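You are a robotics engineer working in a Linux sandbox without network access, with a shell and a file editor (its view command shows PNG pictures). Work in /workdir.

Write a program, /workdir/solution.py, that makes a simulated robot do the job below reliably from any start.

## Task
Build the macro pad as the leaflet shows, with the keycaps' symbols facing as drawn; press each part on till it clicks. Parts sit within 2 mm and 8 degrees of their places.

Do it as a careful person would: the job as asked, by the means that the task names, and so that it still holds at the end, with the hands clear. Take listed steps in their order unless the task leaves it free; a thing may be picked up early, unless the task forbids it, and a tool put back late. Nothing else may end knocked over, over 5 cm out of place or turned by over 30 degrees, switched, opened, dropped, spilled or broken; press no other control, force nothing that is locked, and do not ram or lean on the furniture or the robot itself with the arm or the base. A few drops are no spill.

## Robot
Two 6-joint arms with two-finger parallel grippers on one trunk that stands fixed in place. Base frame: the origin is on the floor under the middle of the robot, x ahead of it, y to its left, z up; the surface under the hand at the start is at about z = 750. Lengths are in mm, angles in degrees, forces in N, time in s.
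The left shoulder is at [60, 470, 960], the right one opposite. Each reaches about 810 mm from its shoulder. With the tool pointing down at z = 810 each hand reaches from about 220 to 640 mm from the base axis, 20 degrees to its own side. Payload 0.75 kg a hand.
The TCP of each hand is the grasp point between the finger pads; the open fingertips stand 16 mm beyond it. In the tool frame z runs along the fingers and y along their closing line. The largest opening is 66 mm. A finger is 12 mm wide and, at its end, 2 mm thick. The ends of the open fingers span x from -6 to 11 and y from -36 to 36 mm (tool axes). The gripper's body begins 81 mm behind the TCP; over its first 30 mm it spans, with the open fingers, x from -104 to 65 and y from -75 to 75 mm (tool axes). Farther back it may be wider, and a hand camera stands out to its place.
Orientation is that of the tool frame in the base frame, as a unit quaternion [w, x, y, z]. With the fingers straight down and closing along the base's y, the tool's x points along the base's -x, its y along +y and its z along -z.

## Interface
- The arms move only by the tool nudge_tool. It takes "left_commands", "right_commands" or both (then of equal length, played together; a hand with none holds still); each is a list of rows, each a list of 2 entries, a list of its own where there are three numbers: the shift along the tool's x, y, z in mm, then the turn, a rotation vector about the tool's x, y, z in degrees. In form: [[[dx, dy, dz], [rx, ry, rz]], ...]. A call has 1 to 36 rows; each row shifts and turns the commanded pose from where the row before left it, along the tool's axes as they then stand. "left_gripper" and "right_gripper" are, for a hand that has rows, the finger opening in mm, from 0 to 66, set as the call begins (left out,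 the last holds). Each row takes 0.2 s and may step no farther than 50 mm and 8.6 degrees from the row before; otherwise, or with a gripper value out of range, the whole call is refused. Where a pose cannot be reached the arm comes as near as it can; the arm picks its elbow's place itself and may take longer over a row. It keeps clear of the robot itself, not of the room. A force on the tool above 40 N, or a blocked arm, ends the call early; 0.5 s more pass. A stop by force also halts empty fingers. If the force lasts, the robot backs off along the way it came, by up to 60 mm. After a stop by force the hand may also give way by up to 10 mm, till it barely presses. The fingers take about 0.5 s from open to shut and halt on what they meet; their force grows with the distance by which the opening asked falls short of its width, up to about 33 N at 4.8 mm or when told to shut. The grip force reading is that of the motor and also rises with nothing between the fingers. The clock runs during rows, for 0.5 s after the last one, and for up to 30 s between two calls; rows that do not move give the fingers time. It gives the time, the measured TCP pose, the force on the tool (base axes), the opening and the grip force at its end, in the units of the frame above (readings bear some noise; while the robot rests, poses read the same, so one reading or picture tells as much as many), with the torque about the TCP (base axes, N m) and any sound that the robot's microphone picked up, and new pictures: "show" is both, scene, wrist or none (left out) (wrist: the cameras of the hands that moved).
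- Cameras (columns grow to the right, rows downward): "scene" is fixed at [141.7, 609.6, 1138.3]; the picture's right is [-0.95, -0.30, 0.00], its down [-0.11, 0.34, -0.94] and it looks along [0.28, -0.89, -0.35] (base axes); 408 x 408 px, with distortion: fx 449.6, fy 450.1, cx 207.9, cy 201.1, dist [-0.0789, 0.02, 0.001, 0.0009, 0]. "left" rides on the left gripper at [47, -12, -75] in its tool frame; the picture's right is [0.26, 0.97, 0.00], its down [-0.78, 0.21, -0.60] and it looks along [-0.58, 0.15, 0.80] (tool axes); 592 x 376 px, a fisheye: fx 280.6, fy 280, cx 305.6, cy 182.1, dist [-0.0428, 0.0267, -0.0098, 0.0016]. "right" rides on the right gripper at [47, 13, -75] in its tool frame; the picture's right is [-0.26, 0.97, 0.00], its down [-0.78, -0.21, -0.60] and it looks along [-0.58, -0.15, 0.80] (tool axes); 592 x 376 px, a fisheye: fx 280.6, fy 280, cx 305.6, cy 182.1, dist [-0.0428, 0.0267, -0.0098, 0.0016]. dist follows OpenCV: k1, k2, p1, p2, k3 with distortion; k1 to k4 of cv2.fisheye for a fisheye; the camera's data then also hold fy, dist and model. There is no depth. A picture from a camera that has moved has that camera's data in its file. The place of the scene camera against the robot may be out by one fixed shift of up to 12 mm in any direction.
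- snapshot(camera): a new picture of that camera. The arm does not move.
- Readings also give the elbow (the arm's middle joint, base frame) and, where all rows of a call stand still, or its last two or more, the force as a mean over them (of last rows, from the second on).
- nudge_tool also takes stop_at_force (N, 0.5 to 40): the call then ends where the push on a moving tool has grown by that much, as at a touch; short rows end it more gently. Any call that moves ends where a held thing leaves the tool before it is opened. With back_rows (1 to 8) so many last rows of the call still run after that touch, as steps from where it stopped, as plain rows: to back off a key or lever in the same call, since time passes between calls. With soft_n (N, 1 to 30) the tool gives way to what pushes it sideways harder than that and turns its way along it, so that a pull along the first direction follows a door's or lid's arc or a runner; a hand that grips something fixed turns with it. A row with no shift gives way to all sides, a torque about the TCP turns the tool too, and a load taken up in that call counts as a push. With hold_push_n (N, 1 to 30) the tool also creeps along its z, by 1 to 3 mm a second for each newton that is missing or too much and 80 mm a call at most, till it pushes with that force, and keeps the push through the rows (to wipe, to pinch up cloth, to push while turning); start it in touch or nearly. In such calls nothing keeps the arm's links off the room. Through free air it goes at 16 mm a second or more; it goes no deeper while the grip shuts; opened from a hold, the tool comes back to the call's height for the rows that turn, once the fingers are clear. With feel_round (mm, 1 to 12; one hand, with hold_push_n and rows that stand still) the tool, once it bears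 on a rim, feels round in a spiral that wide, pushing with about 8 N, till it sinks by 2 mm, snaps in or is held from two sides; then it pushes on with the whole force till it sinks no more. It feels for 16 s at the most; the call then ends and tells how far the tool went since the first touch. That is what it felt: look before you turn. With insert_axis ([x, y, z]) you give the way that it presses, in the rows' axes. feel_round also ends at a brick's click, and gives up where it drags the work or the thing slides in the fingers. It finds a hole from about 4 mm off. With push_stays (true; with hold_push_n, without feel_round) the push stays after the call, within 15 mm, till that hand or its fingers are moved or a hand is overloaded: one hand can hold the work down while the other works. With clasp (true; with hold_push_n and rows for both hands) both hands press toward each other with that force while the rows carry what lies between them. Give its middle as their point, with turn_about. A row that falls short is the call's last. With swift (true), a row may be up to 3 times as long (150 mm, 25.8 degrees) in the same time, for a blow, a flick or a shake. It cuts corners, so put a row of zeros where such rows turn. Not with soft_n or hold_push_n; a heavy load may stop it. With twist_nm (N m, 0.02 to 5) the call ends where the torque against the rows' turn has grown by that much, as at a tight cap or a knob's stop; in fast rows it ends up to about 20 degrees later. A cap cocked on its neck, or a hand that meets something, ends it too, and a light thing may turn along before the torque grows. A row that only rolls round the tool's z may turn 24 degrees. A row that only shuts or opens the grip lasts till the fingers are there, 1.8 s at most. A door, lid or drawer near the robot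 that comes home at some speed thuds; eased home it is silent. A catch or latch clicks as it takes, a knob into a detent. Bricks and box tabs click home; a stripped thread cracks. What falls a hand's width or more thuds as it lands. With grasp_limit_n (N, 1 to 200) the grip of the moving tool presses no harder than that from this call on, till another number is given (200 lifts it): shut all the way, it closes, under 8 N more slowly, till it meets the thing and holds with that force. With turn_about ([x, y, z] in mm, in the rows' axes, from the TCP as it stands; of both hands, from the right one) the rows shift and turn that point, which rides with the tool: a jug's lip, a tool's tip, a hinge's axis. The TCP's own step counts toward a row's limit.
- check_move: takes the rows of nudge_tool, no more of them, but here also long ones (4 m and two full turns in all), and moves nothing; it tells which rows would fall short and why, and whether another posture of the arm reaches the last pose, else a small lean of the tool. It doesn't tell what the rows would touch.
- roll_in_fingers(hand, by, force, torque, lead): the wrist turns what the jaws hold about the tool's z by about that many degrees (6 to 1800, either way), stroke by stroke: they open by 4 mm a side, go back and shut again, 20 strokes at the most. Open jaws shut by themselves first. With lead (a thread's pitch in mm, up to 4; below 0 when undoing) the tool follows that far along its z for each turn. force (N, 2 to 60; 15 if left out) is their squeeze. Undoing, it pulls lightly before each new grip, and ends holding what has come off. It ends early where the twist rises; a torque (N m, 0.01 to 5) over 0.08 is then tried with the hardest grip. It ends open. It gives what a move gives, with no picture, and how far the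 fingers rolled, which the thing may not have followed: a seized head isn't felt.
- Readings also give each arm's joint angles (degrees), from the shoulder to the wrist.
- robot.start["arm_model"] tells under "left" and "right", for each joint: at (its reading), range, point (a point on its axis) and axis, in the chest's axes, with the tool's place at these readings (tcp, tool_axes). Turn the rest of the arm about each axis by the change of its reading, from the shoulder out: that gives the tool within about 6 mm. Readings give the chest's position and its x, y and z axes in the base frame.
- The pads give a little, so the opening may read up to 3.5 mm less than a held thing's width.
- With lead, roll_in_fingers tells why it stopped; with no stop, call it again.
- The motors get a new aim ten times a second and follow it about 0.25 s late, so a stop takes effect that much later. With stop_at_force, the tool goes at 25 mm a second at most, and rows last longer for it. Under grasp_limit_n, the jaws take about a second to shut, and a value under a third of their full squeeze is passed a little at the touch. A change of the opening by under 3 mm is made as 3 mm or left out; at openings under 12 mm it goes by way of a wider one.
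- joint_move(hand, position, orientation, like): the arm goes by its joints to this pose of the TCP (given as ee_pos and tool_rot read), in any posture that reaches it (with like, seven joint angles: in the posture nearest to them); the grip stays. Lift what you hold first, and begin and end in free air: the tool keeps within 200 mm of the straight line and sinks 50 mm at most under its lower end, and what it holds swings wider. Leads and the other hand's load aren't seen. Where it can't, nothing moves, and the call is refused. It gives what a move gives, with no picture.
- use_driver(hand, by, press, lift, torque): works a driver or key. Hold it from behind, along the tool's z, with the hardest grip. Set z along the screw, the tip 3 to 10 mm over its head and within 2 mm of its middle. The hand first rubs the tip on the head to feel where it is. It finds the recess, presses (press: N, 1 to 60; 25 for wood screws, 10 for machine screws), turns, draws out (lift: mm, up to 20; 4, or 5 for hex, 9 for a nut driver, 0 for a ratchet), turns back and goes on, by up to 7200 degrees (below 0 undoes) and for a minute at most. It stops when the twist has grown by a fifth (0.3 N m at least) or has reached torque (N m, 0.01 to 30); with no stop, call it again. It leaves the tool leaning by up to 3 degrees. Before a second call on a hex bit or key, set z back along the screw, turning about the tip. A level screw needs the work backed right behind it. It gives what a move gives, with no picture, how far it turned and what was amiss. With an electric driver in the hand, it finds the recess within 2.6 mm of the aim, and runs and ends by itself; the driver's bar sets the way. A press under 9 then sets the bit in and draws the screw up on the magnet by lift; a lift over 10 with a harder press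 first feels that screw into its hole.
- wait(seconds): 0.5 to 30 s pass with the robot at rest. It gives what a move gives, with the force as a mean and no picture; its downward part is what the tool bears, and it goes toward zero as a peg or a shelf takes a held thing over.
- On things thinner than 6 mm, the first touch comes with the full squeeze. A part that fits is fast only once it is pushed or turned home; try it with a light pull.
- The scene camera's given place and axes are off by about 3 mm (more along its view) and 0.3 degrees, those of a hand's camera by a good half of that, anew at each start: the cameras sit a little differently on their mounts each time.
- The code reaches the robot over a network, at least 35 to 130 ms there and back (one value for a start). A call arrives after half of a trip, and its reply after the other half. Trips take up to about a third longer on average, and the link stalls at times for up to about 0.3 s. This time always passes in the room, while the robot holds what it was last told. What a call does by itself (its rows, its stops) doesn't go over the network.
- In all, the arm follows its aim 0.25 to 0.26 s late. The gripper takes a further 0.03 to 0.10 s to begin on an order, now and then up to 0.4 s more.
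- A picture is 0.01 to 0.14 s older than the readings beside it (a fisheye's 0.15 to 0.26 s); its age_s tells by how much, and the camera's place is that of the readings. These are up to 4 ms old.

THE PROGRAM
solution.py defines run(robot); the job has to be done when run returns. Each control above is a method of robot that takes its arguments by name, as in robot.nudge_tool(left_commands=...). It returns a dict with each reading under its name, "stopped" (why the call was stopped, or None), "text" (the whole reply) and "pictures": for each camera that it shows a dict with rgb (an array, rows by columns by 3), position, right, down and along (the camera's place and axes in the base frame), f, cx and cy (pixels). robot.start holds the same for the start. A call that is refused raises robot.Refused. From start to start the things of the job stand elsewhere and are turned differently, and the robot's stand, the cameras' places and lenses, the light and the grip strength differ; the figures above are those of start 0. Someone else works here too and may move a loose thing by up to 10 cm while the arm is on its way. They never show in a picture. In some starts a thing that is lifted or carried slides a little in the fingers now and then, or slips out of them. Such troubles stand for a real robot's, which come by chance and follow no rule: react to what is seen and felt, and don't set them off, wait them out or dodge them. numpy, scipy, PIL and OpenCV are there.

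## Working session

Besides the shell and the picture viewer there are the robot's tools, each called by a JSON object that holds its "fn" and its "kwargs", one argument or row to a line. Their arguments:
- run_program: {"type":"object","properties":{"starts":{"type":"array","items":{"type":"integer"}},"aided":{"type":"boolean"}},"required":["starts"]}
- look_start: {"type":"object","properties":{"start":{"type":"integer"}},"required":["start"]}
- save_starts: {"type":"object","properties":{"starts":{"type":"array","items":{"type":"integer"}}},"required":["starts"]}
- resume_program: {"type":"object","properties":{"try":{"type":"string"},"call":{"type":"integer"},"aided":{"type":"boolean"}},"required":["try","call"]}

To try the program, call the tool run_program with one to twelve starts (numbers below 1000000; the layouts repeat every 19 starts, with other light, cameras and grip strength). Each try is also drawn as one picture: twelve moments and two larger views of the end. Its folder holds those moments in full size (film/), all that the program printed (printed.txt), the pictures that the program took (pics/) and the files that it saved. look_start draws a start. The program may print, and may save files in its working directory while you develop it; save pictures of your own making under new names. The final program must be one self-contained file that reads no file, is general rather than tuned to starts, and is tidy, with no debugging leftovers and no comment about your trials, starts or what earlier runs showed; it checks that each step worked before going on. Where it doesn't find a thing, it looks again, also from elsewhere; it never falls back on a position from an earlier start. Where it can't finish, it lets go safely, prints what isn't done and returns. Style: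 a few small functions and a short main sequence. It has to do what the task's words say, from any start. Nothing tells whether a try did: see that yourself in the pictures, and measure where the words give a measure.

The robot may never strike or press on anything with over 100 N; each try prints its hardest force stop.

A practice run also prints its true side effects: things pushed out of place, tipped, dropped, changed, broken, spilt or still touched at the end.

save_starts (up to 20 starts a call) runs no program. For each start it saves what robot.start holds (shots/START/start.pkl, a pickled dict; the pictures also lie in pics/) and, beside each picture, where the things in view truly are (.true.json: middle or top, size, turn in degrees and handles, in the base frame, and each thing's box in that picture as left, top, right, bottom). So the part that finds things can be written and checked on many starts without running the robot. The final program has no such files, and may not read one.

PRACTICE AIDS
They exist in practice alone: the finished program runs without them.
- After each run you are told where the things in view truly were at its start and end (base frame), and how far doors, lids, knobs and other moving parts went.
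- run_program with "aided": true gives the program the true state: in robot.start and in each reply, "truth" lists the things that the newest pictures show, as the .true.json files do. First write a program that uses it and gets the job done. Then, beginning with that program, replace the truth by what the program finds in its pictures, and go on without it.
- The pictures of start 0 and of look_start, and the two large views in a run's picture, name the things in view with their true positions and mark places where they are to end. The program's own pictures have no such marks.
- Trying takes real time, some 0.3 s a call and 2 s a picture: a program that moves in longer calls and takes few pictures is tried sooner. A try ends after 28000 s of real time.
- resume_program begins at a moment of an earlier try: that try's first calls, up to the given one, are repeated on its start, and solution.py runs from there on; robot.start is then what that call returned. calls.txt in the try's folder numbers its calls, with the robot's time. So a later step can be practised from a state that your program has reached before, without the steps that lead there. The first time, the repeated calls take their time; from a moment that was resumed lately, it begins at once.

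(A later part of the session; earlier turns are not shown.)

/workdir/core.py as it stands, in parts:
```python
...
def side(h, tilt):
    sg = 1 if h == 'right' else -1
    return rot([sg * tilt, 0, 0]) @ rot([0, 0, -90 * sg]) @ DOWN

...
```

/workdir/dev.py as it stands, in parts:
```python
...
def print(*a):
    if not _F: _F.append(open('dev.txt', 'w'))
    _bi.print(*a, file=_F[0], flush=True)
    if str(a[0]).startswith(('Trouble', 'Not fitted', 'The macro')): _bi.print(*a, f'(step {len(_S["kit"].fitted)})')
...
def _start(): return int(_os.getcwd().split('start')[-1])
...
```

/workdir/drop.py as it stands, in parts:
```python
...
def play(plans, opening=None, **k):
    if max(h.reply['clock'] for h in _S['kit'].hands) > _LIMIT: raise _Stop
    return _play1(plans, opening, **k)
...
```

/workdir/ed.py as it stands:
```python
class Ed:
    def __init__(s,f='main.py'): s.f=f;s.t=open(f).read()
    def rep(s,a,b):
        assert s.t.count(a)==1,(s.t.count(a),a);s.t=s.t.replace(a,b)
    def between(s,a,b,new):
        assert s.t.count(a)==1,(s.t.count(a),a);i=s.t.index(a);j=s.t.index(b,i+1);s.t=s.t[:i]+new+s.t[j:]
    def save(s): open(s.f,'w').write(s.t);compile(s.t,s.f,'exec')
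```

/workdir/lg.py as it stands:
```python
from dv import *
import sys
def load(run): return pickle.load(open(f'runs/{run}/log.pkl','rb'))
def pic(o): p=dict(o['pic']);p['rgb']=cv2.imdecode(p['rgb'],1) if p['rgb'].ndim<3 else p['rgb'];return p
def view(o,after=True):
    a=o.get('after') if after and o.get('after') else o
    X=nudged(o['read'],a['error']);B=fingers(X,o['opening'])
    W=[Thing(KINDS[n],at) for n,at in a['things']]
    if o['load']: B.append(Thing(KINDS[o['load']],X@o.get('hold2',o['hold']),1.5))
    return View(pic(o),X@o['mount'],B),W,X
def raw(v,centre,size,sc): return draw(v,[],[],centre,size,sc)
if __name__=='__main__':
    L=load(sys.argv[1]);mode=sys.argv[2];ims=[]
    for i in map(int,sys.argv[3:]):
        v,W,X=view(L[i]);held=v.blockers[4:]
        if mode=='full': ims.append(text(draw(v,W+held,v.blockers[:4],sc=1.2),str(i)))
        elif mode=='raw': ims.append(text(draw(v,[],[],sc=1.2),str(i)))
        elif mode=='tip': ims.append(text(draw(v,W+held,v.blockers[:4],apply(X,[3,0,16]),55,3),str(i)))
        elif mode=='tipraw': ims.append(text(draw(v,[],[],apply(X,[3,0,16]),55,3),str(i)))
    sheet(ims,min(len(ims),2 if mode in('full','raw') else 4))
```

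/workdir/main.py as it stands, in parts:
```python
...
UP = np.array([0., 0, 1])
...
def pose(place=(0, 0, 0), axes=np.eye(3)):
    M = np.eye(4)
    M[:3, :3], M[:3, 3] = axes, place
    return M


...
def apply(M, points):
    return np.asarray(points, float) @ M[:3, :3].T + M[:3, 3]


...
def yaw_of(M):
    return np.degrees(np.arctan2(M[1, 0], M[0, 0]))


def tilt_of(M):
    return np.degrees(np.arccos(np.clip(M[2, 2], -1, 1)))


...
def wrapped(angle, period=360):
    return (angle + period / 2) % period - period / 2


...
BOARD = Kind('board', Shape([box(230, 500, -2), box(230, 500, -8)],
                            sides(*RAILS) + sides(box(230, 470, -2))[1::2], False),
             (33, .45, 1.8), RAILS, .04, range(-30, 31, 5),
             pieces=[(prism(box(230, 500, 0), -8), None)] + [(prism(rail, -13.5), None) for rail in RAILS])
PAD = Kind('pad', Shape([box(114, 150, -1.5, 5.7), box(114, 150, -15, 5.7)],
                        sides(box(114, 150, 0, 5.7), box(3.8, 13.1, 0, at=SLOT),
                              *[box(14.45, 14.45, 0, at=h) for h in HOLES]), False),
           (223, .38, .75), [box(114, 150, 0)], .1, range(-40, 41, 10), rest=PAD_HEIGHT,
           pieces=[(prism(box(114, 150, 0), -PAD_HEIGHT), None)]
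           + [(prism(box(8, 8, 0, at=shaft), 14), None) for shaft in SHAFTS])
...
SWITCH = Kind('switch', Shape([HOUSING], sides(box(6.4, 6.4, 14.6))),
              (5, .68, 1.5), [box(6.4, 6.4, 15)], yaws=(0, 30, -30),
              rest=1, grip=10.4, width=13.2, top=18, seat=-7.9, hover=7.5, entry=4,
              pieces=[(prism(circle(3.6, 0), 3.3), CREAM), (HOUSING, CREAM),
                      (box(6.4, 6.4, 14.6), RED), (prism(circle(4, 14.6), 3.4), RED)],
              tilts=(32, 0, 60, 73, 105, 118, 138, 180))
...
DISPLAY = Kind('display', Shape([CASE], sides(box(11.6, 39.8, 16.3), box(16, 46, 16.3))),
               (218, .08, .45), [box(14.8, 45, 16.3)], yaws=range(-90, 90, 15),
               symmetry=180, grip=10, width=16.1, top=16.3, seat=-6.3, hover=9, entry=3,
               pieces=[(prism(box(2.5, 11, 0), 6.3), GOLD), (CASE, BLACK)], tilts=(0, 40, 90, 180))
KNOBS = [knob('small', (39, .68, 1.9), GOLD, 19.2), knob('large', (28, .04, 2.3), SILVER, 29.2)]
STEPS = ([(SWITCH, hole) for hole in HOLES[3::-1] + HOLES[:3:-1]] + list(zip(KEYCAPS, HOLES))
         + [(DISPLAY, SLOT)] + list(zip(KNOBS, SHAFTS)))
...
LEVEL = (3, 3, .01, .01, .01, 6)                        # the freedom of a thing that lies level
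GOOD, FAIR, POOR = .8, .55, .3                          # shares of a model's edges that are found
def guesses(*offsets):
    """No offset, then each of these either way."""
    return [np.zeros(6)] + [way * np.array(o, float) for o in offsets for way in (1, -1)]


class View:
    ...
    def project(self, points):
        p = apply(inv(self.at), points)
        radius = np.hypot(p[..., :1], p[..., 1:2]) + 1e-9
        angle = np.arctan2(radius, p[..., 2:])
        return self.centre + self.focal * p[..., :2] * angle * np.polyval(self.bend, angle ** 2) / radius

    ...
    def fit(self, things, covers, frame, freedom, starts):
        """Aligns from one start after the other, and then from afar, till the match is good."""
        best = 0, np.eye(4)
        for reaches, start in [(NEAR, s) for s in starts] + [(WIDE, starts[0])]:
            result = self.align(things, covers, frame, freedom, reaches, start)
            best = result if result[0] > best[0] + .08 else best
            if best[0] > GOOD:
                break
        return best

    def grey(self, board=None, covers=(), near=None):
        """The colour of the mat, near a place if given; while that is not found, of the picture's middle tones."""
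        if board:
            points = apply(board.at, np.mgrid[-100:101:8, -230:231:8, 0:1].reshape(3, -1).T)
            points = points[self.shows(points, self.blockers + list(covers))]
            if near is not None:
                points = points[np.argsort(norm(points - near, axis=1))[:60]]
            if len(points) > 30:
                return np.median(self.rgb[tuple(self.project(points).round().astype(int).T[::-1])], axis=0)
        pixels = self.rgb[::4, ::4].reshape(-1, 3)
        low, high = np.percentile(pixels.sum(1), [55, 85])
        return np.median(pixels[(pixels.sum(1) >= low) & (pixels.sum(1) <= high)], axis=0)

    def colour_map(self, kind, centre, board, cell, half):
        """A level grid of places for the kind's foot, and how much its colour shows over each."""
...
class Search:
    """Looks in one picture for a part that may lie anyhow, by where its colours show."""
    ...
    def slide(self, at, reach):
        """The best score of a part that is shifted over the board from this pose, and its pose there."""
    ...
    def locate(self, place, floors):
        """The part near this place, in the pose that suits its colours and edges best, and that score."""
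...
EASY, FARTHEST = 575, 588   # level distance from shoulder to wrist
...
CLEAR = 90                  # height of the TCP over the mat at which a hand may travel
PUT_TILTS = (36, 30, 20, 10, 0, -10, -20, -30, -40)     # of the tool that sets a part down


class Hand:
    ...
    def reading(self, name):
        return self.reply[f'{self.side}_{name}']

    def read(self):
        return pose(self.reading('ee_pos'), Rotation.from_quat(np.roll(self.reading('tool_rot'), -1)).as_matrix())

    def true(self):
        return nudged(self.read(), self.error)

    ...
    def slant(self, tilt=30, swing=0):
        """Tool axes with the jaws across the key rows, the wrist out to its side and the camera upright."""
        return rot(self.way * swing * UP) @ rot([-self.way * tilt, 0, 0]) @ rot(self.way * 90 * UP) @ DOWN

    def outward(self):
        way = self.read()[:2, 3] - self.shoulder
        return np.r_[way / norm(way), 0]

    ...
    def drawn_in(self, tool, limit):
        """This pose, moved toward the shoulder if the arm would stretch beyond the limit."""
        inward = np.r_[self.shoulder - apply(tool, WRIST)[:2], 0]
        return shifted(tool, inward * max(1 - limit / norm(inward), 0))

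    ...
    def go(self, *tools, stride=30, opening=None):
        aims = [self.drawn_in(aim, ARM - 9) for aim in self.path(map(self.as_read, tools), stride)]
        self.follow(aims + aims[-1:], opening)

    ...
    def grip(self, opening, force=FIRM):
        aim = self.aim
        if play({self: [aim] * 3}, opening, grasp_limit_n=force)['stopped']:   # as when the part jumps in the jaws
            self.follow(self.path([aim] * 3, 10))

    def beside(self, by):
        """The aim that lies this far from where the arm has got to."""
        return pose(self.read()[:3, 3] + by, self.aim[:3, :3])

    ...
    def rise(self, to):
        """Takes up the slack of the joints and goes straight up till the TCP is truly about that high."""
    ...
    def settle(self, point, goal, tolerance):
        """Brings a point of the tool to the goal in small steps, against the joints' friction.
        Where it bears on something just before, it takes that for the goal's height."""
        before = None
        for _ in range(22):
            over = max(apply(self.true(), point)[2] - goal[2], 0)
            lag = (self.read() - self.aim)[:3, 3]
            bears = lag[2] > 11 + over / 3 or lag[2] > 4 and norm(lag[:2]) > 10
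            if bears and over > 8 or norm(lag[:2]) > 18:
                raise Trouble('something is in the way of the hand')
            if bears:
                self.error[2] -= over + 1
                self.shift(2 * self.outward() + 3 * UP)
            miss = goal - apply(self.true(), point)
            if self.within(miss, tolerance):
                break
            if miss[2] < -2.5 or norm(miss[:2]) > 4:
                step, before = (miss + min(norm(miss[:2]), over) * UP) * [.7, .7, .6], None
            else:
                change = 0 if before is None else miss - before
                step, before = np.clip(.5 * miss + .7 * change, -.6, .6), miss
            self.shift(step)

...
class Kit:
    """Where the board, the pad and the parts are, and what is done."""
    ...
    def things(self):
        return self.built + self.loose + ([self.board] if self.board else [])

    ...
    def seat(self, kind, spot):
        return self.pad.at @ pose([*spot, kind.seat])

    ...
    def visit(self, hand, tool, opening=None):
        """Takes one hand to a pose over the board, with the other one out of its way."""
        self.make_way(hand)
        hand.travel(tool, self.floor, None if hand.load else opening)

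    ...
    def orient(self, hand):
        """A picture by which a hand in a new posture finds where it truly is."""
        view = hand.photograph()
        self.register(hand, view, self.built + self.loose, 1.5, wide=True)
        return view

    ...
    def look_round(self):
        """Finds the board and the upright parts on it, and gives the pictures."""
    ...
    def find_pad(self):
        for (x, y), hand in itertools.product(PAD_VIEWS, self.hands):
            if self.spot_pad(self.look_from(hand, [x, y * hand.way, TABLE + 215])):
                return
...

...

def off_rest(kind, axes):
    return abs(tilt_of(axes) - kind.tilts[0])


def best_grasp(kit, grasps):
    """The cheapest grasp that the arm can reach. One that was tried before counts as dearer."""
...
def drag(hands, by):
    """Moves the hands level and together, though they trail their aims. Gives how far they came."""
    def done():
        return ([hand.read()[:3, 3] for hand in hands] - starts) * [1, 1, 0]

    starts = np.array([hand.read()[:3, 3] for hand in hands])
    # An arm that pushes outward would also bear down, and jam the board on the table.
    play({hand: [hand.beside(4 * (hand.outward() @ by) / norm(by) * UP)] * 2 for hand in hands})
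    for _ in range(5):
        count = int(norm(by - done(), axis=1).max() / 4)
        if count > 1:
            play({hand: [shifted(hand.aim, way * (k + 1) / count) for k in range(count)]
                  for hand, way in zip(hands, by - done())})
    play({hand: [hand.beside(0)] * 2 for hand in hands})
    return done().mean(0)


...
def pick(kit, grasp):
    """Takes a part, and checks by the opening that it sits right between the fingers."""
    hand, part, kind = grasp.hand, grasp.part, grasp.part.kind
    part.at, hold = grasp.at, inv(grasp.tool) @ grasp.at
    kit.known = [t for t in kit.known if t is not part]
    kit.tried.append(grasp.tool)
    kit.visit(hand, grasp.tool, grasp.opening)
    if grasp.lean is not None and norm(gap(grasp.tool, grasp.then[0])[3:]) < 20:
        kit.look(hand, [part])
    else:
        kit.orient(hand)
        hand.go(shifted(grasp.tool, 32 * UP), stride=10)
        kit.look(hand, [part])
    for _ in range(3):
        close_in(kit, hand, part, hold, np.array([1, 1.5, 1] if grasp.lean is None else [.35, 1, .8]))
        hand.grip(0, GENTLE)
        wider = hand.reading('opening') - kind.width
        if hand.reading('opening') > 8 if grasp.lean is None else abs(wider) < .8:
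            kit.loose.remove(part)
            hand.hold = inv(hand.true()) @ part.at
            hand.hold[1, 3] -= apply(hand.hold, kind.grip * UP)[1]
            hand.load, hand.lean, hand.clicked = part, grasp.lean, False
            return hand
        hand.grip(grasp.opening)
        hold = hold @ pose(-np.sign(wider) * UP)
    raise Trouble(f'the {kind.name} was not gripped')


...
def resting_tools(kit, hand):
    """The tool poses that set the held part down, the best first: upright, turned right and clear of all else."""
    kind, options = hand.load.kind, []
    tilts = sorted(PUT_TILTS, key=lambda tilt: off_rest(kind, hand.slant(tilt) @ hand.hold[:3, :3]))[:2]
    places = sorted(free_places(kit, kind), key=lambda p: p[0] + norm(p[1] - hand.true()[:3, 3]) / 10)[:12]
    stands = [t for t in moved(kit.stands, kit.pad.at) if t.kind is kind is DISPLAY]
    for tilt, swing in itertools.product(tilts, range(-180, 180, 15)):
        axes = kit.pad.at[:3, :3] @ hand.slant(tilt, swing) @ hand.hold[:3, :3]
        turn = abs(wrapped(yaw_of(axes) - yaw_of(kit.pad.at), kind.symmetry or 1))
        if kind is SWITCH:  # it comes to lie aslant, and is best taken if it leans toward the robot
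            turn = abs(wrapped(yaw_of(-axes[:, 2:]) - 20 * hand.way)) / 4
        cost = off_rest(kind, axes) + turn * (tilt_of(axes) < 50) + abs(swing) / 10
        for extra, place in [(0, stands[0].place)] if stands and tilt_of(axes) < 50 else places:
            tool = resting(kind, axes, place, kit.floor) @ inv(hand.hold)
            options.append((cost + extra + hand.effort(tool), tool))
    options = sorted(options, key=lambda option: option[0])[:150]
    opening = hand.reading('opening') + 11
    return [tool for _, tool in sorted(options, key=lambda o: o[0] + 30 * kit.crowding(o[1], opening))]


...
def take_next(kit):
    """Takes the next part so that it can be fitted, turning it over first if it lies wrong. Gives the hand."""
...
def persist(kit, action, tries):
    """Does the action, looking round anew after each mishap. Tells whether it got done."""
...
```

```bash
cd /workdir; awk '/===== 5/{f=1} /===== 8/{f=0} f' runs/041_start99/dev.txt | grep -v "sight#\|settle\|SQUEEZE\|TEXT\|RELAX" | sed 's/array//g; s/  */ /g; s/err \[[^]]*\]//' | cut -c1-150 | head -210
```

```text
===== 5 switch [429.3 103. 767.5] tilt 0 yaw -1 c257 FIT left tilt 30 stretch 454 roll 93 at [429. 109. 784.] open 24 cost 40 crowd 0
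 look#48 c259 t=351 [0.85, 0.98]  switch [429.6 103.1 758.5] 0.1 tip [ 0.3 -1.6 66. ]
 look#49 c261 t=354 [0.87, 0.94]  switch [429.7 103. 758.5] -1.3 tip [ 2.1 -2.3 30.8]
 look#50 c271 t=362 [0.84, 0.81]  switch [429.6 102.9 758.5] -1.1 tip [-0.4 -1.1 10.9]
 GRIP left 13.0 14.2 moved [ 0.4 -0.5 0.2] tip [ 0.11 -1.67 11.14] 
Trouble: a move was stopped (stopped in row 6 (left hand): the held thing left the tool; the commanded pose is now the measured one)
RECOVER 1 c275
HUNT switch
 orient#68 c317 [0.75]  roll 101 102.3
 INSPECT#68 c317 t=472 [0.75] [519. 115. 766.] score 0.9 switch [519.2 113.4 765.9] tilt 106 yaw -112 | 
SURVEY [('pad', 448, -42, -1), ('board', 427, -42, 0), ('switch', 490, 66, -1), ('switch', 430, 67, 0), ('yellow ', 378, -204, 0), ('purple ', 438, -2
===== 5 switch [519.2 113.4 765.9] tilt 106 yaw -112 c317 TURN left tilt 30 stretch 547 roll 87 at [522. 123. 776.] open 25 cost 59 crowd 0
 orient#69 c319 [0.74]  roll 90 91.1
 look#70 c321 t=478 [0.56, 0.82]  switch [517.4 105.3 768.4] -111.3 tip [ 2.9 10.3 31.3]
 look#71 c323 t=481 [0.68, 0.85]  switch [517.3 105.4 768.3] -108.1 tip [ 1.4 10.4 9.5]
 look#72 c332 t=488 [0.68, 0.89]  switch [517. 105.5 768.3] -104.9 tip [ 3.5 10.6 -8.1]
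 GRIP left 14.8 12.8 moved [ 0.2 0.1 -0.2] tip [ 4.86 -0.77 13.11] 
SET DOWN c333
 put left tilt -40 stretch 537 roll -125 at [362. 65. 779.] switch [357.7 62.7 766.6] tilt 36 yaw -150
 orient#73 c338 [0.84]  roll -122 -121.2
 hold 0.92 [ -50.5 73. 9.6 45. 11.3 -144.1] tip [ 5. -0.2 13.3] open 14.8 tool 
 orient#75 c352 [0.74]  roll 105 108.8
 INSPECT#75 c352 t=531 [0.74] [358. 63. 766.] score 0.96 switch [359.3 62.8 766.5] tilt 33 yaw -153 | 
===== 5 switch [359.3 62.8 766.5] tilt 33 yaw -153 c352 FIT left tilt -3 stretch 513 roll 85 at [356. 60. 783.] open 24 cost 75 crowd 0
 orient#76 c354 [0.83]  roll 86 86.1
 look#77 c356 t=539 [0.84, 0.8]  switch [363.5 65.7 759. ] -60.4 tip [-2.4 -5.3 47. ]
 look#78 c358 t=541 [0.91, 0.94]  switch [363.6 66. 758.9] -60.0 tip [-2.7 -5.8 29.7]
 look#79 c369 t=550 [0.86, 0.92]  switch [364.2 66.9 758.8] -60.3 tip [-6.5 -3.8 9.6]
 look#80 c374 t=554 [0.86, 0.86]  switch [364.1 67. 758.8] -59.7 tip [-5.9 -4.3 8.8]
 GRIP left 14.8 12.4 moved [ 0.9 -0.1 -0.2] tip [ 0.95 -1.2 10.76] 
 look#81 c378 t=559 [0.89, 0.93]  switch [363.6 66.6 758.9] -60.0 tip [-6.7 -2.7 14.1]
 look#82 c387 t=566 [0.91, 0.95]  switch [363.5 66.4 758.8] -60.4 tip [-5.6 -3.3 9.3]
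 GRIP left 14.2 12.8 moved [-0.3 0. -0.4] tip [-0.44 -1.42 11.11] 
 look#83 c391 t=571 [0.8, 0.96]  switch [362.7 66.5 758.8] -60.6 tip [-6.5 -1.1 13.7]
 look#84 c407 t=584 [0.9, 0.95]  switch [363.3 67.1 758.8] -59.9 tip [-6.6 -4.8 11.8]
 look#85 c412 t=588 [0.94, 0.96]  switch [363.2 67.2 758.8] -59.9 tip [-5.9 -3.4 10.6]
 GRIP left 14.2 12.9 moved [ 0.3 0.4 -1.3] tip [-0.59 -0.79 11.24] 
Trouble: the switch was not gripped
RECOVER 2 c414
HUNT switch
 orient#103 c456 [0.66]  roll 104 108.5
 INSPECT#103 c456 t=697 [0.66] [359. 63. 768.] score -0.28 switch [345.4 49. 766. ] tilt 104 yaw -101 | 
 orient#104 c458 [0.67]  roll 104 109.7
 INSPECT#104 c458 t=700 [0.67] [313. 77. 767.] score 0.46 switch [310. 88.9 766.6] tilt 138 yaw -94 | 
 orient#105 c460 [0.85]  roll 84 94.3
 INSPECT#105 c460 t=703 [0.85] [313. 149. 767.] score 0.27 switch [307.2 156. 766.7] tilt 138 yaw -91 | 
 orient#106 c463 [0.75]  roll -118 121.1
 INSPECT#106 c463 t=711 [0.75] [314. -17. 768.] score 0.26 switch [307.5 -33.1 766.7] tilt 138 yaw 93 | 
 orient#107 c465 [0.78]  roll -113 116.7
 INSPECT#107 c465 t=714 [0.78] [312. -41. 767.] score 0.35 switch [306.9 -56.1 759.6] tilt 180 yaw -0 | 
SURVEY [('pad', 448, -43, -1), ('board', 426, -42, -1), ('switch', 490, 67, -1), ('yellow ', 378, -204, -1), ('purple ', 438, -205, 0), ('red key', 43
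===== 5 switch [489.6 66.9 768.5] tilt 0 yaw -1 c466 FIT left tilt 30 stretch 524 roll 103 at [490. 73. 785.] open 24 cost 41 crowd 0
 look#108 c468 t=722 [0.9, 0.96]  switch [489.8 67. 759.5] -1.7 tip [-2.6 -0.4 75.9]
 look#109 c470 t=725 [0.84, 0.92]  switch [489.7 66.8 759.5] -1.1 tip [-1.2 -1.6 29.4]
 look#110 c478 t=732 [0.84, 0.94]  switch [489.7 66.8 759.5] -0.3 tip [-0.5 -1. 11.4]
 look#111 c484 t=737 [0.77, 0.93]  switch [489.9 67. 759.5] -0.5 tip [ 0.2 -1.2 9.6]
 GRIP left 13.3 12.9 moved [-0.1 -0.5 0.3] tip [ 0.08 -1.65 9.88] 
 look#112 c489 t=745 [0.88, 0.97]  pad [448. -42.7 776.3] -0.5 tip 
 hold 0.92 [-4.7 2. 44.9 1.5 1.1 1.1] tip [ 0.1 -1.8 9.9] open 13.3 tool [ 0.4 0.7 -0.5] 
 look#113 c491 t=747 [0.95, 0.98]  pad [448. -42.7 776.3] -0.4 tip 
 hold 1.0 [-0.6 -2.1 29.1 0.9 0.7 1.2] tip [ 0.1 -1.8 9.9] open 13.3 tool [-0.8 -0.3 -0.6] 
 look#114 c514 t=766 [0.94, 0.95]  pad [447.9 -42.7 776.3] -0.3 tip 
 hold 1.0 [-0.6 0.2 8.7 -0.3 2. 1.1] tip [ 0.2 -1.7 9.7] open 13.3 tool [-0.4 0.2 -0.3] 
 PUSH c516 switch feel [ 0.3 -0.3 -0.1 -2.5 1.1 1.2] [-3.1, 2.8, 1.9] 13.0 dt 5.1 clicked True
===== 6 switch [429.4 67.7 768.5] tilt 0 yaw -1 c519 FIT left tilt 30 stretch 475 roll 99 at [430. 74. 785.] open 24 cost 42 crowd 0
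 look#115 c521 t=779 [0.79, 0.96]  switch [429.2 67.9 759.5] -1.4 tip [-3.2 0. 65. ]
 look#116 c523 t=782 [0.87, 0.96]  switch [429.1 67.8 759.5] -0.4 tip [ 0.1 -4.3 31.5]
 look#117 c540 t=796 [0.87, 0.92]  switch [429. 67.8 759.5] -0.6 tip [ 0. -1.7 10.7]
 GRIP left 13.3 12.7 moved [-0.2 -0.4 0.1] tip [-0.19 -2.15 10.81] 
 look#118 c545 t=804 [0.93, 0.99]  pad [448. -42.7 776.3] -0.4 tip 
 hold 0.88 [ 0.1 0.5 58. 1.3 0.2 1.4] tip [-0. -1.9 10.8] open 13.3 tool [ 0.1 -0.4 0.4] 
 look#119 c547 t=806 [0.93, 0.97]  pad [448. -42.7 776.3] -0.3 tip 
 hold 1.0 [ 0.8 -1.1 27.4 0.3 1.7 1.3] tip [ 0.1 -1.9 10.8] open 13.3 tool [ 0.1 -0.3 0.2] 
 look#120 c553 t=811 [0.93, 0.92]  pad [448. -42.8 776.3] -0.3 tip 
 hold 1.0 [-1.6 0.9 7.8 0.1 3. 0.3] tip [ 0.2 -1.9 10.8] open 13.3 tool [ 0.1 -0.2 -0.1] 
 look#121 c561 t=818 [0.92, 0.93]  pad [447.9 -42.8 776.3] -0.3 tip 
 hold 1.0 [-0.2 0.9 7.7 0.2 3.5 0.1] tip [ 0.2 -1.9 10.7] open 13.3 tool [ 0.1 -0.2 0.1] 
 PUSH c563 switch feel [ 0.1 -0.8 0.4 -1.5 2.8 -0.1] [-1.1, 2.6, 2.3] 12.8 dt 5.0 clicked True
Trouble: the switch was not found
RECOVER 1 c566
HUNT switch
 orient#139 c606 [0.8]  roll 110 114.1
 INSPECT#139 c606 t=929 [0.8] [331. 47. 758.] score 0.87 switch [337.3 41.4 766.5] tilt 73 yaw 126 | 
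SURVEY [('pad', 449, -43, -1), ('board', 428, -42, -1), ('green k', 499, -254, 0), ('red key', 438, -254, -1), ('white k', 439, -156, -1), ('purple ',
===== 7 switch [337.3 41.4 766.5] tilt 73 yaw 126 c606 TURN left tilt -25 stretch 424 roll -7 at [336. 44. 780.] open 25 cost 37 crowd 0
 orient#140 c608 [0.75]  roll -4 -3.0
 look#141 c610 t=942 [0.79, 0.97]  switch [342.4 33.7 763.9] 118.6 tip [-0.4 0.9 42.3]
 look#142 c612 t=944 [0.76, 0.95]  switch [342.4 33.7 764. ] 119.2 tip [-0.1 2.5 20.9]
 look#143 c619 t=950 [0.71, 0.81]  switch [343.6 32.5 763.6] 121.0 tip [-4. 4.2 4.8]
 look#144 c644 t=970 [0.64, 0.88]  switch [341.4 35.1 763.9] 118.8 tip [ 1.5 -0.1 -0.6]
 look#145 c660 t=983 [0.67, 0.9]  switch [341.3 34.7 764.1] 119.2 tip [-0.9 5.1 1.5]
 GRIP left 14.8 12.9 moved [ 1. -0.1 0.5] tip [-2.61 -0.63 3.08] 
SET DOWN c673
 put left tilt 20 stretch 520 roll 65 at [367. 68. 779.] switch [358.6 62.9 767.5] tilt 29 yaw -147
 orient#146 c676 [0.83]  roll 69 69.6
 hold 1.0 [ -46.3 108.2 10.1 36.6 6.8 -146.2] tip [-2.4 -0.2 3.3] open 14.8 tool 
 orient#148 c687 [0.79]  roll 108 111.2
 INSPECT#148 c687 t=1019 [0.79] [359. 63. 768.] score 0.96 switch [342.2 57.1 766.8] tilt 141 yaw 29 | 
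===== 7 switch [342.2 57.1 766.8] tilt 141 yaw 29 c688 TURN right tilt -42 stretch 484 roll -88 at [337. 54. 779.] open 25 cost 78 crowd 0
 orient#149 c690 [0.28]  roll -83 81.6
 look#150 c692 t=1034 [0.34, 0.93]  switch [334.3 66.8 773.7] 24.6 tip [15.1 -7.3 25.3]
 look#151 c694 t=1037 [0.33, 0.92]  switch [337.8 67.4 773.9] 22.1 tip [-2.7 -2. 12. ]
 look#152 c703 t=1045 [0.47, 0.81]  switch [337.1 67.3 773.7] 29.6 tip [ 1.3 0.6 -5. ]
 GRIP right 14.8 12.9 moved [-0.1 -0.2 -0.4] tip [4.44 0.31 3.37] 
SET DOWN c704
 put right tilt 36 stretch 351 roll -71 at [ 354. -124. 775.] switch [ 356.9 -113.1 767.4] tilt 63 yaw 68
 orient#153 c708 [0.85]  roll -80 91.6
 hold 0.81 [-54.5 -66.4 13.7 -42.1 54.3 63.6] tip [4.7 0.3 4.1] open 14.8 tool 
 orient#155 c720 [0.82]  roll -97 102.9
 INSPECT#155 c720 t=1072 [0.82] [ 357. -114. 767.] score 0.76 switch [ 358.2 -109.7 766.6] tilt 110 yaw -115 | 
===== 7 switch [ 358.2 -109.7 766.6] tilt 110 yaw -115 c720 TURN right tilt 0 stretch 471 roll 15 at [ 360. -107. 780.] open 24 cost 69 crowd 0
 orient#156 c722 [0.91]  roll 12 -12.7
 look#157 c724 t=1084 [0.88, 0.8]  switch [ 355.5 -117.5 769.6] -109.3 tip [ 6.9 16.2 32.7]
 look#158 c726 t=1086 [0.82, 0.89]  switch [ 355.6 -117.2 769.4] -109.0 tip [ 8.3 14.8 14.9]
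 look#159 c732 t=1092 [0.67, 0.92]  switch [ 355.2 -117.2 769.4] -107.5 tip [ 3.6 11.5 -6.2]
 GRIP right 14.8 12.4 moved [ 0.3 0.1 -1.2] tip [ 3.05 0.67 14.02] 
SET DOWN c733
 put right tilt -40 stretch 342 roll -124 at [ 352. -116. 777.] switch [ 356.9 -113.1 766.8] tilt 70 yaw 28
 orient#160 c738 [0.2]  roll -118 109.4
 hold 0.93 [-57.2 -65.8 13.4 -20.4 65.8 27.2] tip [ 3.2 0.2 14. ] open 14.8 tool 
 orient#162 c749 [0.79]  roll -95 99.5
 INSPECT#162 c749 t=1127 [0.79] [ 357. -113. 767.] score 0.75 switch [ 374.2 -115.6 766.7] tilt 116 yaw 110 | 
===== 7 switch [ 374.2 -115.6 766.7] tilt 116 yaw 110 c749 TURN right tilt -42 stretch 408 roll 120 at [ 376. -122. 779.] open 21 cost 113 crowd 1.2
 orient#163 c752 [0.44]  roll 117 -114.8
 look#164 c754 t=1145 [0.23, 0.56]  switch [ 367. -113.9 770.7] 111.0 tip [ 8.1 6.5 43.6]
 look#165 c756 t=1147 [0.35, 0.44]  switch [ 367. -113.9 770.7] 111.0 tip [ 2.4 2.2 17.1]
Trouble: something is in the way of the hand
RECOVER 2 c758
HUNT switch
 orient#183 c800 [0.83]  roll -93 98.3
 INSPECT#183 c800 t=1272 [0.83] [ 375. -116. 767.] score 0.89 switch [ 374.9 -115.7 766.4] tilt 106 yaw -155 | 
SURVEY [('pad', 449, -43, -1), ('board', 428, -42, -1), ('red key', 439, -254, -1), ('yellow ', 378, -204, -1), ('green k', 499, -255, 0), ('purple ',
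===== 7 switch [ 374.9 -115.7 766.4] tilt 106 yaw -155 c800 TURN right tilt 0 stretch 477 roll -21 at [ 378. -114. 780.] open 25 cost 69 crowd 0
 orient#184 c802 [0.77]  roll -23 22.4
 look#185 c804 t=1283 [0.76, 0.81]  switch [ 367.6 -119.9 768.7] -151.2 tip [13.7 10. 33.8]
 look#186 c806 t=1285 [0.74, 0.93]  switch [ 367.3 -119.8 768.6] -152.5 tip [14.8 10.1 15.5]
 look#187 c813 t=1292 [0.84, 0.97]  switch [ 366.7 -119.9 768.5] -153.8 tip [11.4 6.4 -5.9]
 GRIP right 14.8 12.8 moved [ 0.2 0.6 -0.7] tip [ 3.28 0.12 14.78] 
SET DOWN c814
 put right tilt -40 stretch 343 roll -124 at [ 353. -116. 778.] switch [ 357.3 -113.6 767. ] tilt 65 yaw 32
 orient#188 c818 [0.3]  roll -117 107.8
 hold 0.87 [-56.6 -64.9 12.7 -17.4 60.5 27.8] tip [ 2.5 -0. 13.6] open 14.8 tool 
 orient#190 c829 [0.76]  roll -96 100.8
 INSPECT#190 c829 t=1320 [0.76] [ 358. -113. 767.] score 0.77 switch [ 377.4 -114.2 766.7] tilt 117 yaw -166 | 
===== 7 switch [ 377.4 -114.2 766.7] tilt 117 yaw -166 c829 TURN right tilt 0 stretch 479 roll -42 at [ 381. -114. 780.] open 25 cost 86 crowd 0
 orient#191 c831 [0.79]  roll -42 42.0
 look#192 c833 t=1330 [0.7, 0.6]  switch [ 369.7 -115.6 770.7] -160.1 tip [13.9 5.1 31.8]
 look#193 c835 t=1332 [0.78, 0.61]  switch [ 369.9 -115.9 770.6] -158.3 tip [14.6 6.1 13. ]
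 look#194 c840 t=1337 [0.86, 0.76]  switch [ 369.7 -116.7 770.5] -154.6 tip [12.3 3.7 -6.6]
 GRIP right 14.5 12.4 moved [-0.3 -0.6 -0.8] tip [ 1.47 -0.65 14.4 ] 
SET DOWN c841
 put right tilt -40 stretch 342 roll -124 at [ 352. -116. 779.] switch [ 357.3 -113.6 767.4] tilt 76 yaw 7
 orient#195 c845 [0.29]  roll -117 107.8
 hold 0.86 [-55.6 -66.2 13.2 -28.1 61.9 24. ] tip [ 0.7 0.1 13.1] open 14.5 tool 
 orient#197 c855 [0.76]  roll -95 100.1
 INSPECT#197 c855 t=1364 [0.76] [ 359. -113. 766.] score 0.75 switch [ 376.7 -114.4 766.9] tilt 138 yaw 25 | 
===== 7 switch [ 376.7 -114.4 766.9] tilt 138 yaw 25 c855 TURN right tilt -42 stretch 355 roll -123 at [ 371. -117. 779.] open 25 cost 69 crowd 0
 orient#198 c857 [0.33]  roll -118 113.0
 look#199 c859 t=1376 [0.3, 0.54]  switch [ 382.3 -112.4 773.6] 24.9 tip [ 1.4 3.6 32.2]
 look#200 c861 t=1378 [0.24, 0.42]  switch [ 382.3 -112.4 773.6] 24.9 tip [ 0.6 2.7 12.9]
 look#201 c886 t=1398 [0.3, 0.65]  switch [ 377. -108.9 773.6] 25.0 tip [ 4.4 -5.3 5.4]
 look#202 c905 t=1414 [0.28, 0.63]  switch [ 371.2 -110.8 773.6] 24.1 tip [ 5.5 1.4 -4.2]
 look#203 c909 t=1418 [0.39, 0.64]  switch [ 367.5 -111.9 773.7] 19.6 tip [ 4.4 0.9 -5.2]
 GRIP right 14.8 13.0 moved [-1.7 -0.5 0.4] tip [ 2.25 -0.69 5. ] 
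SET DOWN c914
 put right tilt 36 stretch 351 roll -71 at [ 354. -124. 777.] switch [ 357.3 -113.6 767.2] tilt 60 yaw 79
 orient#204 c917 [0.84]  roll -83 93.2
 hold 0.74 [-52.5 -67.8 12.7 -42.3 55.4 69.3] tip [ 2.6 -0. 5.7] open 14.5 tool 
 orient#206 c929 [0.8]  roll -95 100.7
 INSPECT#206 c929 t=1450 [0.8] [ 357. -114. 767.] score 0.9 switch [ 351.2 -114.2 766.7] tilt 120 yaw 174 | 
===== 7 switch [ 351.2 -114.2 766.7] tilt 120 yaw 174 c929 TURN right tilt 30 stretch 527 roll -40 at [ 361. -115. 777.] open 24 cost 63 crowd 0
 orient#207 c931 [0.92]  roll -41 41.7
 look#208 c933 t=1461 [0.74, 0.84]  switch [ 343.6 -113.1 771. ] 171.9 tip [12.6 3.2 28.7]
 look#209 c935 t=1464 [0.76, 0.92]  switch [ 343.7 -112.8 771. ] 170.9 tip [13.2 2.8 10.3]
 look#210 c946 t=1473 [0.86, 0.87]  switch [ 343.6 -112.9 770.9] 171.9 tip [ 10. -1.9 -10. ]
 GRIP right 14.8 12.9 moved [-0.1 -0.2 0.5] tip [ 3.61 -0.7 13.36] 
SET DOWN c947
 put right tilt -30 stretch 282 roll -113 at [ 353. -243. 780.] switch [ 356.1 -241.6 767.2] tilt 59 yaw 15
 orient#211 c951 [0.53]  roll -109 84.3
 hold 0.85 [ -56.4 -190.8 11.2 -6.1 56.2 13.9] tip [ 3.9 -0. 14.2] open 14.8 tool 
 orient#213 c962 [0.88]  roll -70 77.9
 INSPECT#213 c962 t=1506 [0.88] [ 355. -242. 767.] score 0.81 switch [ 371.4 -245.9 766.5] tilt 112 yaw 93 | 
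===== 7 switch [ 371.4 -245.9 766.5] tilt 112 yaw 93 c962 TURN right tilt 30 stretch 352 roll -59 at [ 373. -255. 776.] open 25 cost 44 crowd 0
 orient#214 c964 [0.86]  roll -64 69.4
 look#215 c966 t=1513 [0.82, 0.44]  switch [ 369.6 -237.8 769.8] 93.3 tip [ 6.2 -6.2 28.3]
 look#216 c968 t=1515 [0.77, 0.43]  switch [ 369.6 -237.8 769.8] 93.3 tip [ 6. -6.3 11.2]
 look#217 c974 t=1520 [0.75, 0.4]  switch [ 369.6 -237.8 769.8] 93.3 tip [ 2.8 -10.7 -7.7]
 GRIP right 16.8 12.2 moved [ 0.1 -0.1 -0.4] tip [ 3.48 0.4 13.4 ] 
SET DOWN c975
 put right tilt -30 stretch 282 roll -113 at [ 353. -243. 781.] switch [ 356.1 -241.6 767.3] tilt 50 yaw 17
 orient#218 c978 [0.53]  roll -109 83.8
 hold 0.54 [ -55.2 -191.4 11.1 -5.9 49.3 16.1] tip [ 3.5 -0.1 13.4] open 16.8 tool 
 orient#220 c990 [0.88]  roll -70 77.5
 INSPECT#220 c990 t=1553 [0.88] [ 356. -242. 767.] score 0.77 switch [ 362.8 -244.9 766.3] tilt 97 yaw -86 | 
Trouble: the switch could not be turned right
RECOVER 3 c990
HUNT switch
 orient#238 c1030 [0.84]  roll -95 103.1
 INSPECT#238 c1030 t=1668 [0.84] [ 317. -101. 767.] score 0.3 switch [ 308.4 -108.3 767.7] tilt 180 yaw 179 | 
 orient#239 c1032 [0.91]  roll -70 77.0
 INSPECT#239 c1032 t=1672 [0.91] [ 363. -246. 767.] score 0.69 switch [ 363. -245.6 766.4] tilt 111 yaw -103 | 
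 orient#240 c1035 [0.82]  roll 79 89.5
 INSPECT#240 c1035 t=1678 [0.82] [317. 141. 768.] score -0.14 switch [312.6 151.8 758.3] tilt 104 yaw -180 | 
 orient#241 c1038 [0.89]  roll -117 120.1
 INSPECT#241 c1038 t=1686 [0.89] [315. -13. 768.] score 0.16 switch [309.3 -29.3 766.5] tilt 118 yaw 93 | 
 orient#242 c1040 [0.88]  roll -114 117.5
 INSPECT#242 c1040 t=1690 [0.88] [316. -30. 768.] score 0.25 switch [308.5 -46.6 758.9] tilt 138 yaw 94 | 
SURVEY [('pad', 449, -43, -1), ('board', 429, -41, -1), ('green k', 500, -254, 0), ('red key', 439, -253, -1), ('white k', 440, -156, -1), ('yellow ',
===== 7 switch [ 363. -245.6 766.4] tilt 111 yaw -103 c1040 TURN right tilt 30 stretch 459 roll 28 at [ 364. -236. 776.] open 25 cost 49 crowd 0
 orient#243 c1042 [0.34]  roll 28 -28.8
```

```bash
cd /workdir; cat drop.py only.py; python - <<'E'
from ed import Ed
e=Ed()
e.rep("""            if best[0] > GOOD:
                break
        return best

""","""            if best[0] > GOOD:
                break
        match, move = best
        if things[0].kind is DISPLAY and tilt_of(things[0].at) < 30:
            move = pose(self.screen_offset(move @ things[0].at)) @ move
        return match, move

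    def screen_offset(self, at):
        \"\"\"The two ends of a display's frame are easily taken for those of its screen, which is darker.
        Gives the shift that sets this right.\"\"\"
        along, shifts = np.arange(-30, 30, .25), np.arange(-5, 5, .25)
        uv = self.project(apply(at, [[[x, y, DISPLAY.top] for x in range(-4, 5)] for y in along]))
        light = np.log(cv2.remap(self.rgb.mean(2), uv.astype(np.float32), None, cv2.INTER_LINEAR) + 1).mean(1)
        frame, screen = (np.interp(shifts + [[y], [-y]], along, light) for y in (21.2, 18.6))
        shift = shifts[np.tanh(frame - screen).sum(0).argmax()]
        return at[:3, 1] * shift * (abs(shift) > 1.5)

""")
e.rep("""            bears = lag[2] > 11 + over / 3 or lag[2] > 4 and norm(lag[:2]) > 10
""","""            bears = (lag[2] > 11 + over / 3 or lag[2] > 4 and norm(lag[:2]) > 10 + over / 3
                     or norm(self.reading('contact_force')) > 26)
""")
e.rep("""    # An arm that pushes outward would also bear down, and jam the board on the table.
    play({hand: [hand.beside(4 * (hand.outward() @ by) / norm(by) * UP)] * 2 for hand in hands})
""","""    # An arm that pushes outward would also bear down and jam the board on the table, so it pulls up first.
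    play({hand: [hand.beside(4 * (hand.outward() @ by) / norm(by) * UP)] * 2 for hand in hands})
    for hand in hands * 4:
        if hand.outward() @ by > 0 and hand.reading('contact_force')[2] > -4:
            hand.shift(2.5 * UP)
""")
e.rep("""        hold = hold @ pose(-np.sign(wider) * UP)
""","""        hold = hold @ pose(-np.clip(1.5 * wider, -1, 2.5) * UP)
""")
e.rep("""def off_rest(kind, axes):
    return abs(tilt_of(axes) - kind.tilts[0])
""","""def off_rest(kind, axes):
    \"\"\"The cost of setting a part down with these axes. What would topple is better laid on its side.\"\"\"
    tilt = tilt_of(axes)
    return abs(tilt - kind.tilts[0]) if tilt < TOPPLES else 60 + abs(tilt - 100) / 2
""")
e.rep("""PUT_TILTS = (36, 30, 20, 10, 0, -10, -20, -30, -40)     # of the tool that sets a part down
""","""PUT_TILTS = (36, 30, 20, 10, 0, -10, -20, -30, -40)     # of the tool that sets a part down
TOPPLES = 48                # a part that is let go of at a greater tilt falls on its side
""")
e.rep("""        turn = abs(wrapped(yaw_of(axes) - yaw_of(kit.pad.at), kind.symmetry or 1))
        if kind is SWITCH:  # it comes to lie aslant, and is best taken if it leans toward the robot
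            turn = abs(wrapped(yaw_of(-axes[:, 2:]) - 20 * hand.way)) / 4
        cost = off_rest(kind, axes) + turn * (tilt_of(axes) < 50) + abs(swing) / 10
        for extra, place in [(0, stands[0].place)] if stands and tilt_of(axes) < 50 else places:
""","""        turn = abs(wrapped(yaw_of(axes) - yaw_of(kit.pad.at), kind.symmetry or 1))
        if tilt_of(axes) > TOPPLES:     # it is best turned further if its top points to the hand's side
            turn = abs(wrapped(yaw_of(axes[:, 2:]) - 90 * hand.way)) / 3
        elif kind is SWITCH:            # it comes to lie aslant, and is best taken if it leans toward the robot
            turn = abs(wrapped(yaw_of(-axes[:, 2:]) - 20 * hand.way)) / 4
        cost = off_rest(kind, axes) + turn + abs(swing) / 10
        for extra, place in [(0, stands[0].place)] if stands and tilt_of(axes) < TOPPLES else places:
""")
e.save()
E
cat > t79.py <<'E'
from lg import *
import re
for run in sorted(glob.glob('runs/039*')+glob.glob('runs/04[01]*')):
    run=run[5:];L=load(run);txt=open(f'runs/{run}/dev.txt').read()
    idx=[int(m) for m in re.findall(r'look#(\d+) [^\n]* display ',txt)]
    if not idx: continue
    i=idx[0];v,W,X=view(L[i]);D=[t for t in W if t.kind is DISPLAY][0]
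    pad=[t for t in W if t.kind is PAD][0];board=[t for t in W if t.kind is BOARD][0]
    S=Search(v,DISPLAY,D.middle,board,pad,[t for t in W if t.kind in KNOBS])
    sc,P=S.locate(D.middle,{round(D.place[2],1)})
    m,mv=v.fit([D],S.covers,D.at,LEVEL,guesses())
    print(run,L[i]['h'],'score %.2f'%sc,'off',(P.middle-apply(mv,D.middle)).round(1),'tilt %.0f'%tilt_of(P.at),'true: match %.2f colour %.2f'%(m,S.slide(mv@D.at,0)[0]),'shift',(mv@D.at-D.at)[:2,3].round(1))
E
python t79.py
```

```text
# ---- recovery practice: parts are let fall on purpose
_LIMIT = 650
def _setup():
    rd = _S['rd'] = _rd.Random(_start()); k = _start() // 1000 % 10; S = list(STEPS); h = rd.randrange(8)
    sw = lambda i: [s for s in S if s[0] is SWITCH and s[1] == HOLES[i]][0]
    first = {1: [sw(h), sw((h + 3) % 8)], 2: [sw(h), S[8 + h]], 3: [S[17]], 4: [S[18]], 5: [S[16]]}[k]
    STEPS[:] = first + [s for s in S if not any(s is f for f in first)]
    _S['n'] = len(first); _S['drops'] = {1: [0, 1], 2: [1]}.get(k, [0])
    print('PLAN', [(s[0].name, s[1]) for s in first])
_over0 = bring_over
def bring_over(kit, hand, spot):
    if len(kit.fitted) in _S['drops']:
        _S['drops'].remove(len(kit.fitted)); rd = _S['rd']
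        T = hand.true(); place = T[:3, 3] + rd.uniform(0, .7) * (kit.seat(hand.load.kind, spot)[:3, 3] - T[:3, 3]); place[2] = kit.floor + rd.uniform(50, CLEAR)
        hand.rise(kit.floor + 45); hand.go(pose(place, hand.true()[:3, :3])); print('DROP', place.round()); hand.grip(45)
        raise Trouble('dropped on purpose')
    _over0(kit, hand, spot)
class _Stop(BaseException): pass
_play1 = play
def play(plans, opening=None, **k):
    if max(h.reply['clock'] for h in _S['kit'].hands) > _LIMIT: raise _Stop
    return _play1(plans, opening, **k)
def _run(robot):
    kit = Kit(robot)
    try:
        persist(kit, Kit.survey, 2)
        while len(kit.fitted) < _S['n'] and persist(kit, do_step, 9): pass
    except _Stop: pass
    print('Not fitted:', _S['n'] - len(kit.fitted))
# ---- practice of a few steps only
def _setup():
    S = list(STEPS); first = S[16:]
    STEPS[:] = first + [s for s in S if not any(s is f for f in first)]; _S['n'] = len(first)
def _run(robot):
    kit = Kit(robot)
    persist(kit, Kit.survey, 2)
    while len(kit.fitted) < _S['n'] and persist(kit, do_step, 5): pass
    persist(kit, slide_back, 3)
    print('Not fitted:', _S['n'] - len(kit.fitted))
039_start57 right score 0.45 off [ 2.6 -3.7  1.3] tilt 3 true: match 0.58 colour 0.18 shift [0. 0.]
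039_start58 right score 0.53 off [ 2.7 -3.6 -1.2] tilt 37 true: match 0.74 colour 0.22 shift [-0. -0.]
039_start59 right score 0.49 off [ 2.8 -3.2 -1.3] tilt 39 true: match 0.71 colour 0.10 shift [ 0. -0.]
039_start60 right score 0.48 off [ 2.8 -3.3 -1. ] tilt 38 true: match 0.70 colour 0.20 shift [ 0. -0.]
039_start63 right score 0.46 off [ 2.9 -3.2 -1.3] tilt 38 true: match 0.71 colour 0.10 shift [-0.  0.]
039_start70 right score 0.48 off [ 2.8 -2.8 -1.5] tilt 39 true: match 0.78 colour 0.16 shift [-0. -0.]
039_start73 left score 0.48 off [0.5 0.  0.2] tilt 7 true: match 0.62 colour 0.37 shift [0. 0.]
039_start75 right score 0.50 off [ 2.8 -3.5 -1.1] tilt 37 true: match 0.68 colour 0.19 shift [-0.  0.]
040_start77 right score 0.38 off [ 2.3 -5.4 -1.7] tilt 36 true: match 0.75 colour 0.18 shift [0.1 2.5]
040_start79 right score 0.39 off [ 2.8 -4.1 -0.9] tilt 37 true: match 0.74 colour 0.09 shift [0. 0.]
040_start80 right score 0.45 off [ 2.7 -3.1 -1.2] tilt 36 true: match 0.67 colour 0.10 shift [ 0.2 -0. ]
040_start83 left score 0.60 off [-0.4 -2.7  0.2] tilt 7 true: match 0.69 colour 0.52 shift [0. 0.]
040_start85 right score 0.45 off [ 2.4 -3.1 -1.7] tilt 38 true: match 0.70 colour 0.20 shift [0.2 3.3]
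040_start86 right score 0.36 off [ 2.7 -2.8 -1.6] tilt 37 true: match 0.71 colour 0.08 shift [ 0.1 -0. ]
040_start88 left score 0.62 off [ 0.5 -3.  -2.2] tilt 22 true: match 0.46 colour 0.50 shift [2.  3.5]
040_start89 right score 0.42 off [ 2.8 -3.7 -1.1] tilt 37 true: match 0.72 colour 0.12 shift [ 0. -0.]
040_start92 left score 0.45 off [ 7.7 -2.9 -1.8] tilt 33 true: match 0.48 colour 0.18 shift [0.9 2.8]
040_start93 right score 0.45 off [ 2.6 -4.1 -0.9] tilt 37 true: match 0.77 colour 0.18 shift [0. 0.]
040_start94 right score 0.48 off [ 2.5 -3.2 -1.4] tilt 37 true: match 0.74 colour 0.19 shift [-0. -0.]
041_start100 right score 0.53 off [ 2.8 -3.3 -1. ] tilt 38 true: match 0.71 colour 0.22 shift [0. 0.]
041_start101 right score 0.51 off [ 2.7 -3.9 -0.8] tilt 39 true: match 0.64 colour 0.19 shift [0.1 3.3]
041_start102 left score 0.61 off [ 0.4 -0.2 -1.7] tilt 21 true: match 0.47 colour 0.52 shift [2.2 2.1]
041_start103 right score 0.51 off [ 2.6 -3.3 -1.4] tilt 36 true: match 0.71 colour 0.19 shift [ 0. -0.]
041_start104 right score 0.51 off [ 2.6 -3.3 -1.2] tilt 37 true: match 0.73 colour 0.23 shift [-0.  0.]
041_start105 left score 0.57 off [0.4 0.1 0.1] tilt 8 true: match 0.67 colour 0.44 shift [ 0. -0.]
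041_start106 right score 0.52 off [ 2.6 -3.7  0.9] tilt 8 true: match 0.58 colour 0.31 shift [0.1 3.2]
041_start95 right score 0.40 off [ 3.  -3.3 -0.9] tilt 38 true: match 0.80 colour 0.09 shift [-0.  0.]
041_start96 right score 0.56 off [ 2.7 -2.7 -1.7] tilt 38 true: match 0.71 colour 0.28 shift [0. 3.]
041_start97 right score 0.47 off [ 2.8 -3.2 -1.3] tilt 38 true: match 0.78 colour 0.17 shift [-0. -0.]
041_start98 right score 0.37 off [ 2.6 -2.8 -1.7] tilt 38 true: match 0.70 colour 0.14 shift [0.1 3. ]
041_start99 right score 0.51 off [ 2.6 -3.8 -1. ] tilt 38 true: match 0.71 colour 0.21 shift [ 0. -0.]
```

```bash
cd /workdir; cat > drop5.py <<'E'
# ---- data: how a fallen display lies
def _setup():
    S = list(STEPS); STEPS[:] = [S[16]] + S[:16] + S[17:]
def _run(robot):
    kit = Kit(robot); rd = _rd.Random(_start())
    persist(kit, Kit.survey, 2)
    hand = take_next(kit)
    T = hand.true(); place = T[:3, 3] + rd.uniform(0, .6) * (kit.seat(*STEPS[0])[:3, 3] - T[:3, 3]); place[2] = kit.floor + rd.uniform(35, 80)
    hand.rise(kit.floor + 40); hand.go(pose(place, hand.true()[:3, :3])); print('DROP', place.round()); hand.grip(45)
    hand.load = None; hand.rise(kit.floor + 80)
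    for h in kit.hands:
        for d in ([0, 0, 0], [30, 30 * h.way, 25]):
            kit.visit(h, h.drawn_in(pose(place * [1, 1, 0] + d, h.slant()), EASY), 55)
            if d[2]: h.shift(25 * UP, 10)
            kit.orient(h); print('TRUTH', len(_LOG) - 1, [t for t in h.reply.get('truth') or [] if 'display' in t['name']])
    kit.board, kit.loose = None, []
    for h in kit.hands: h.tracks = []
    print('RESURVEY', len(_LOG))
    kit.find_pad(); kit.look_round()
E
cat main.py dev.py drop5.py > solution.py
```

```text
(no output)
```

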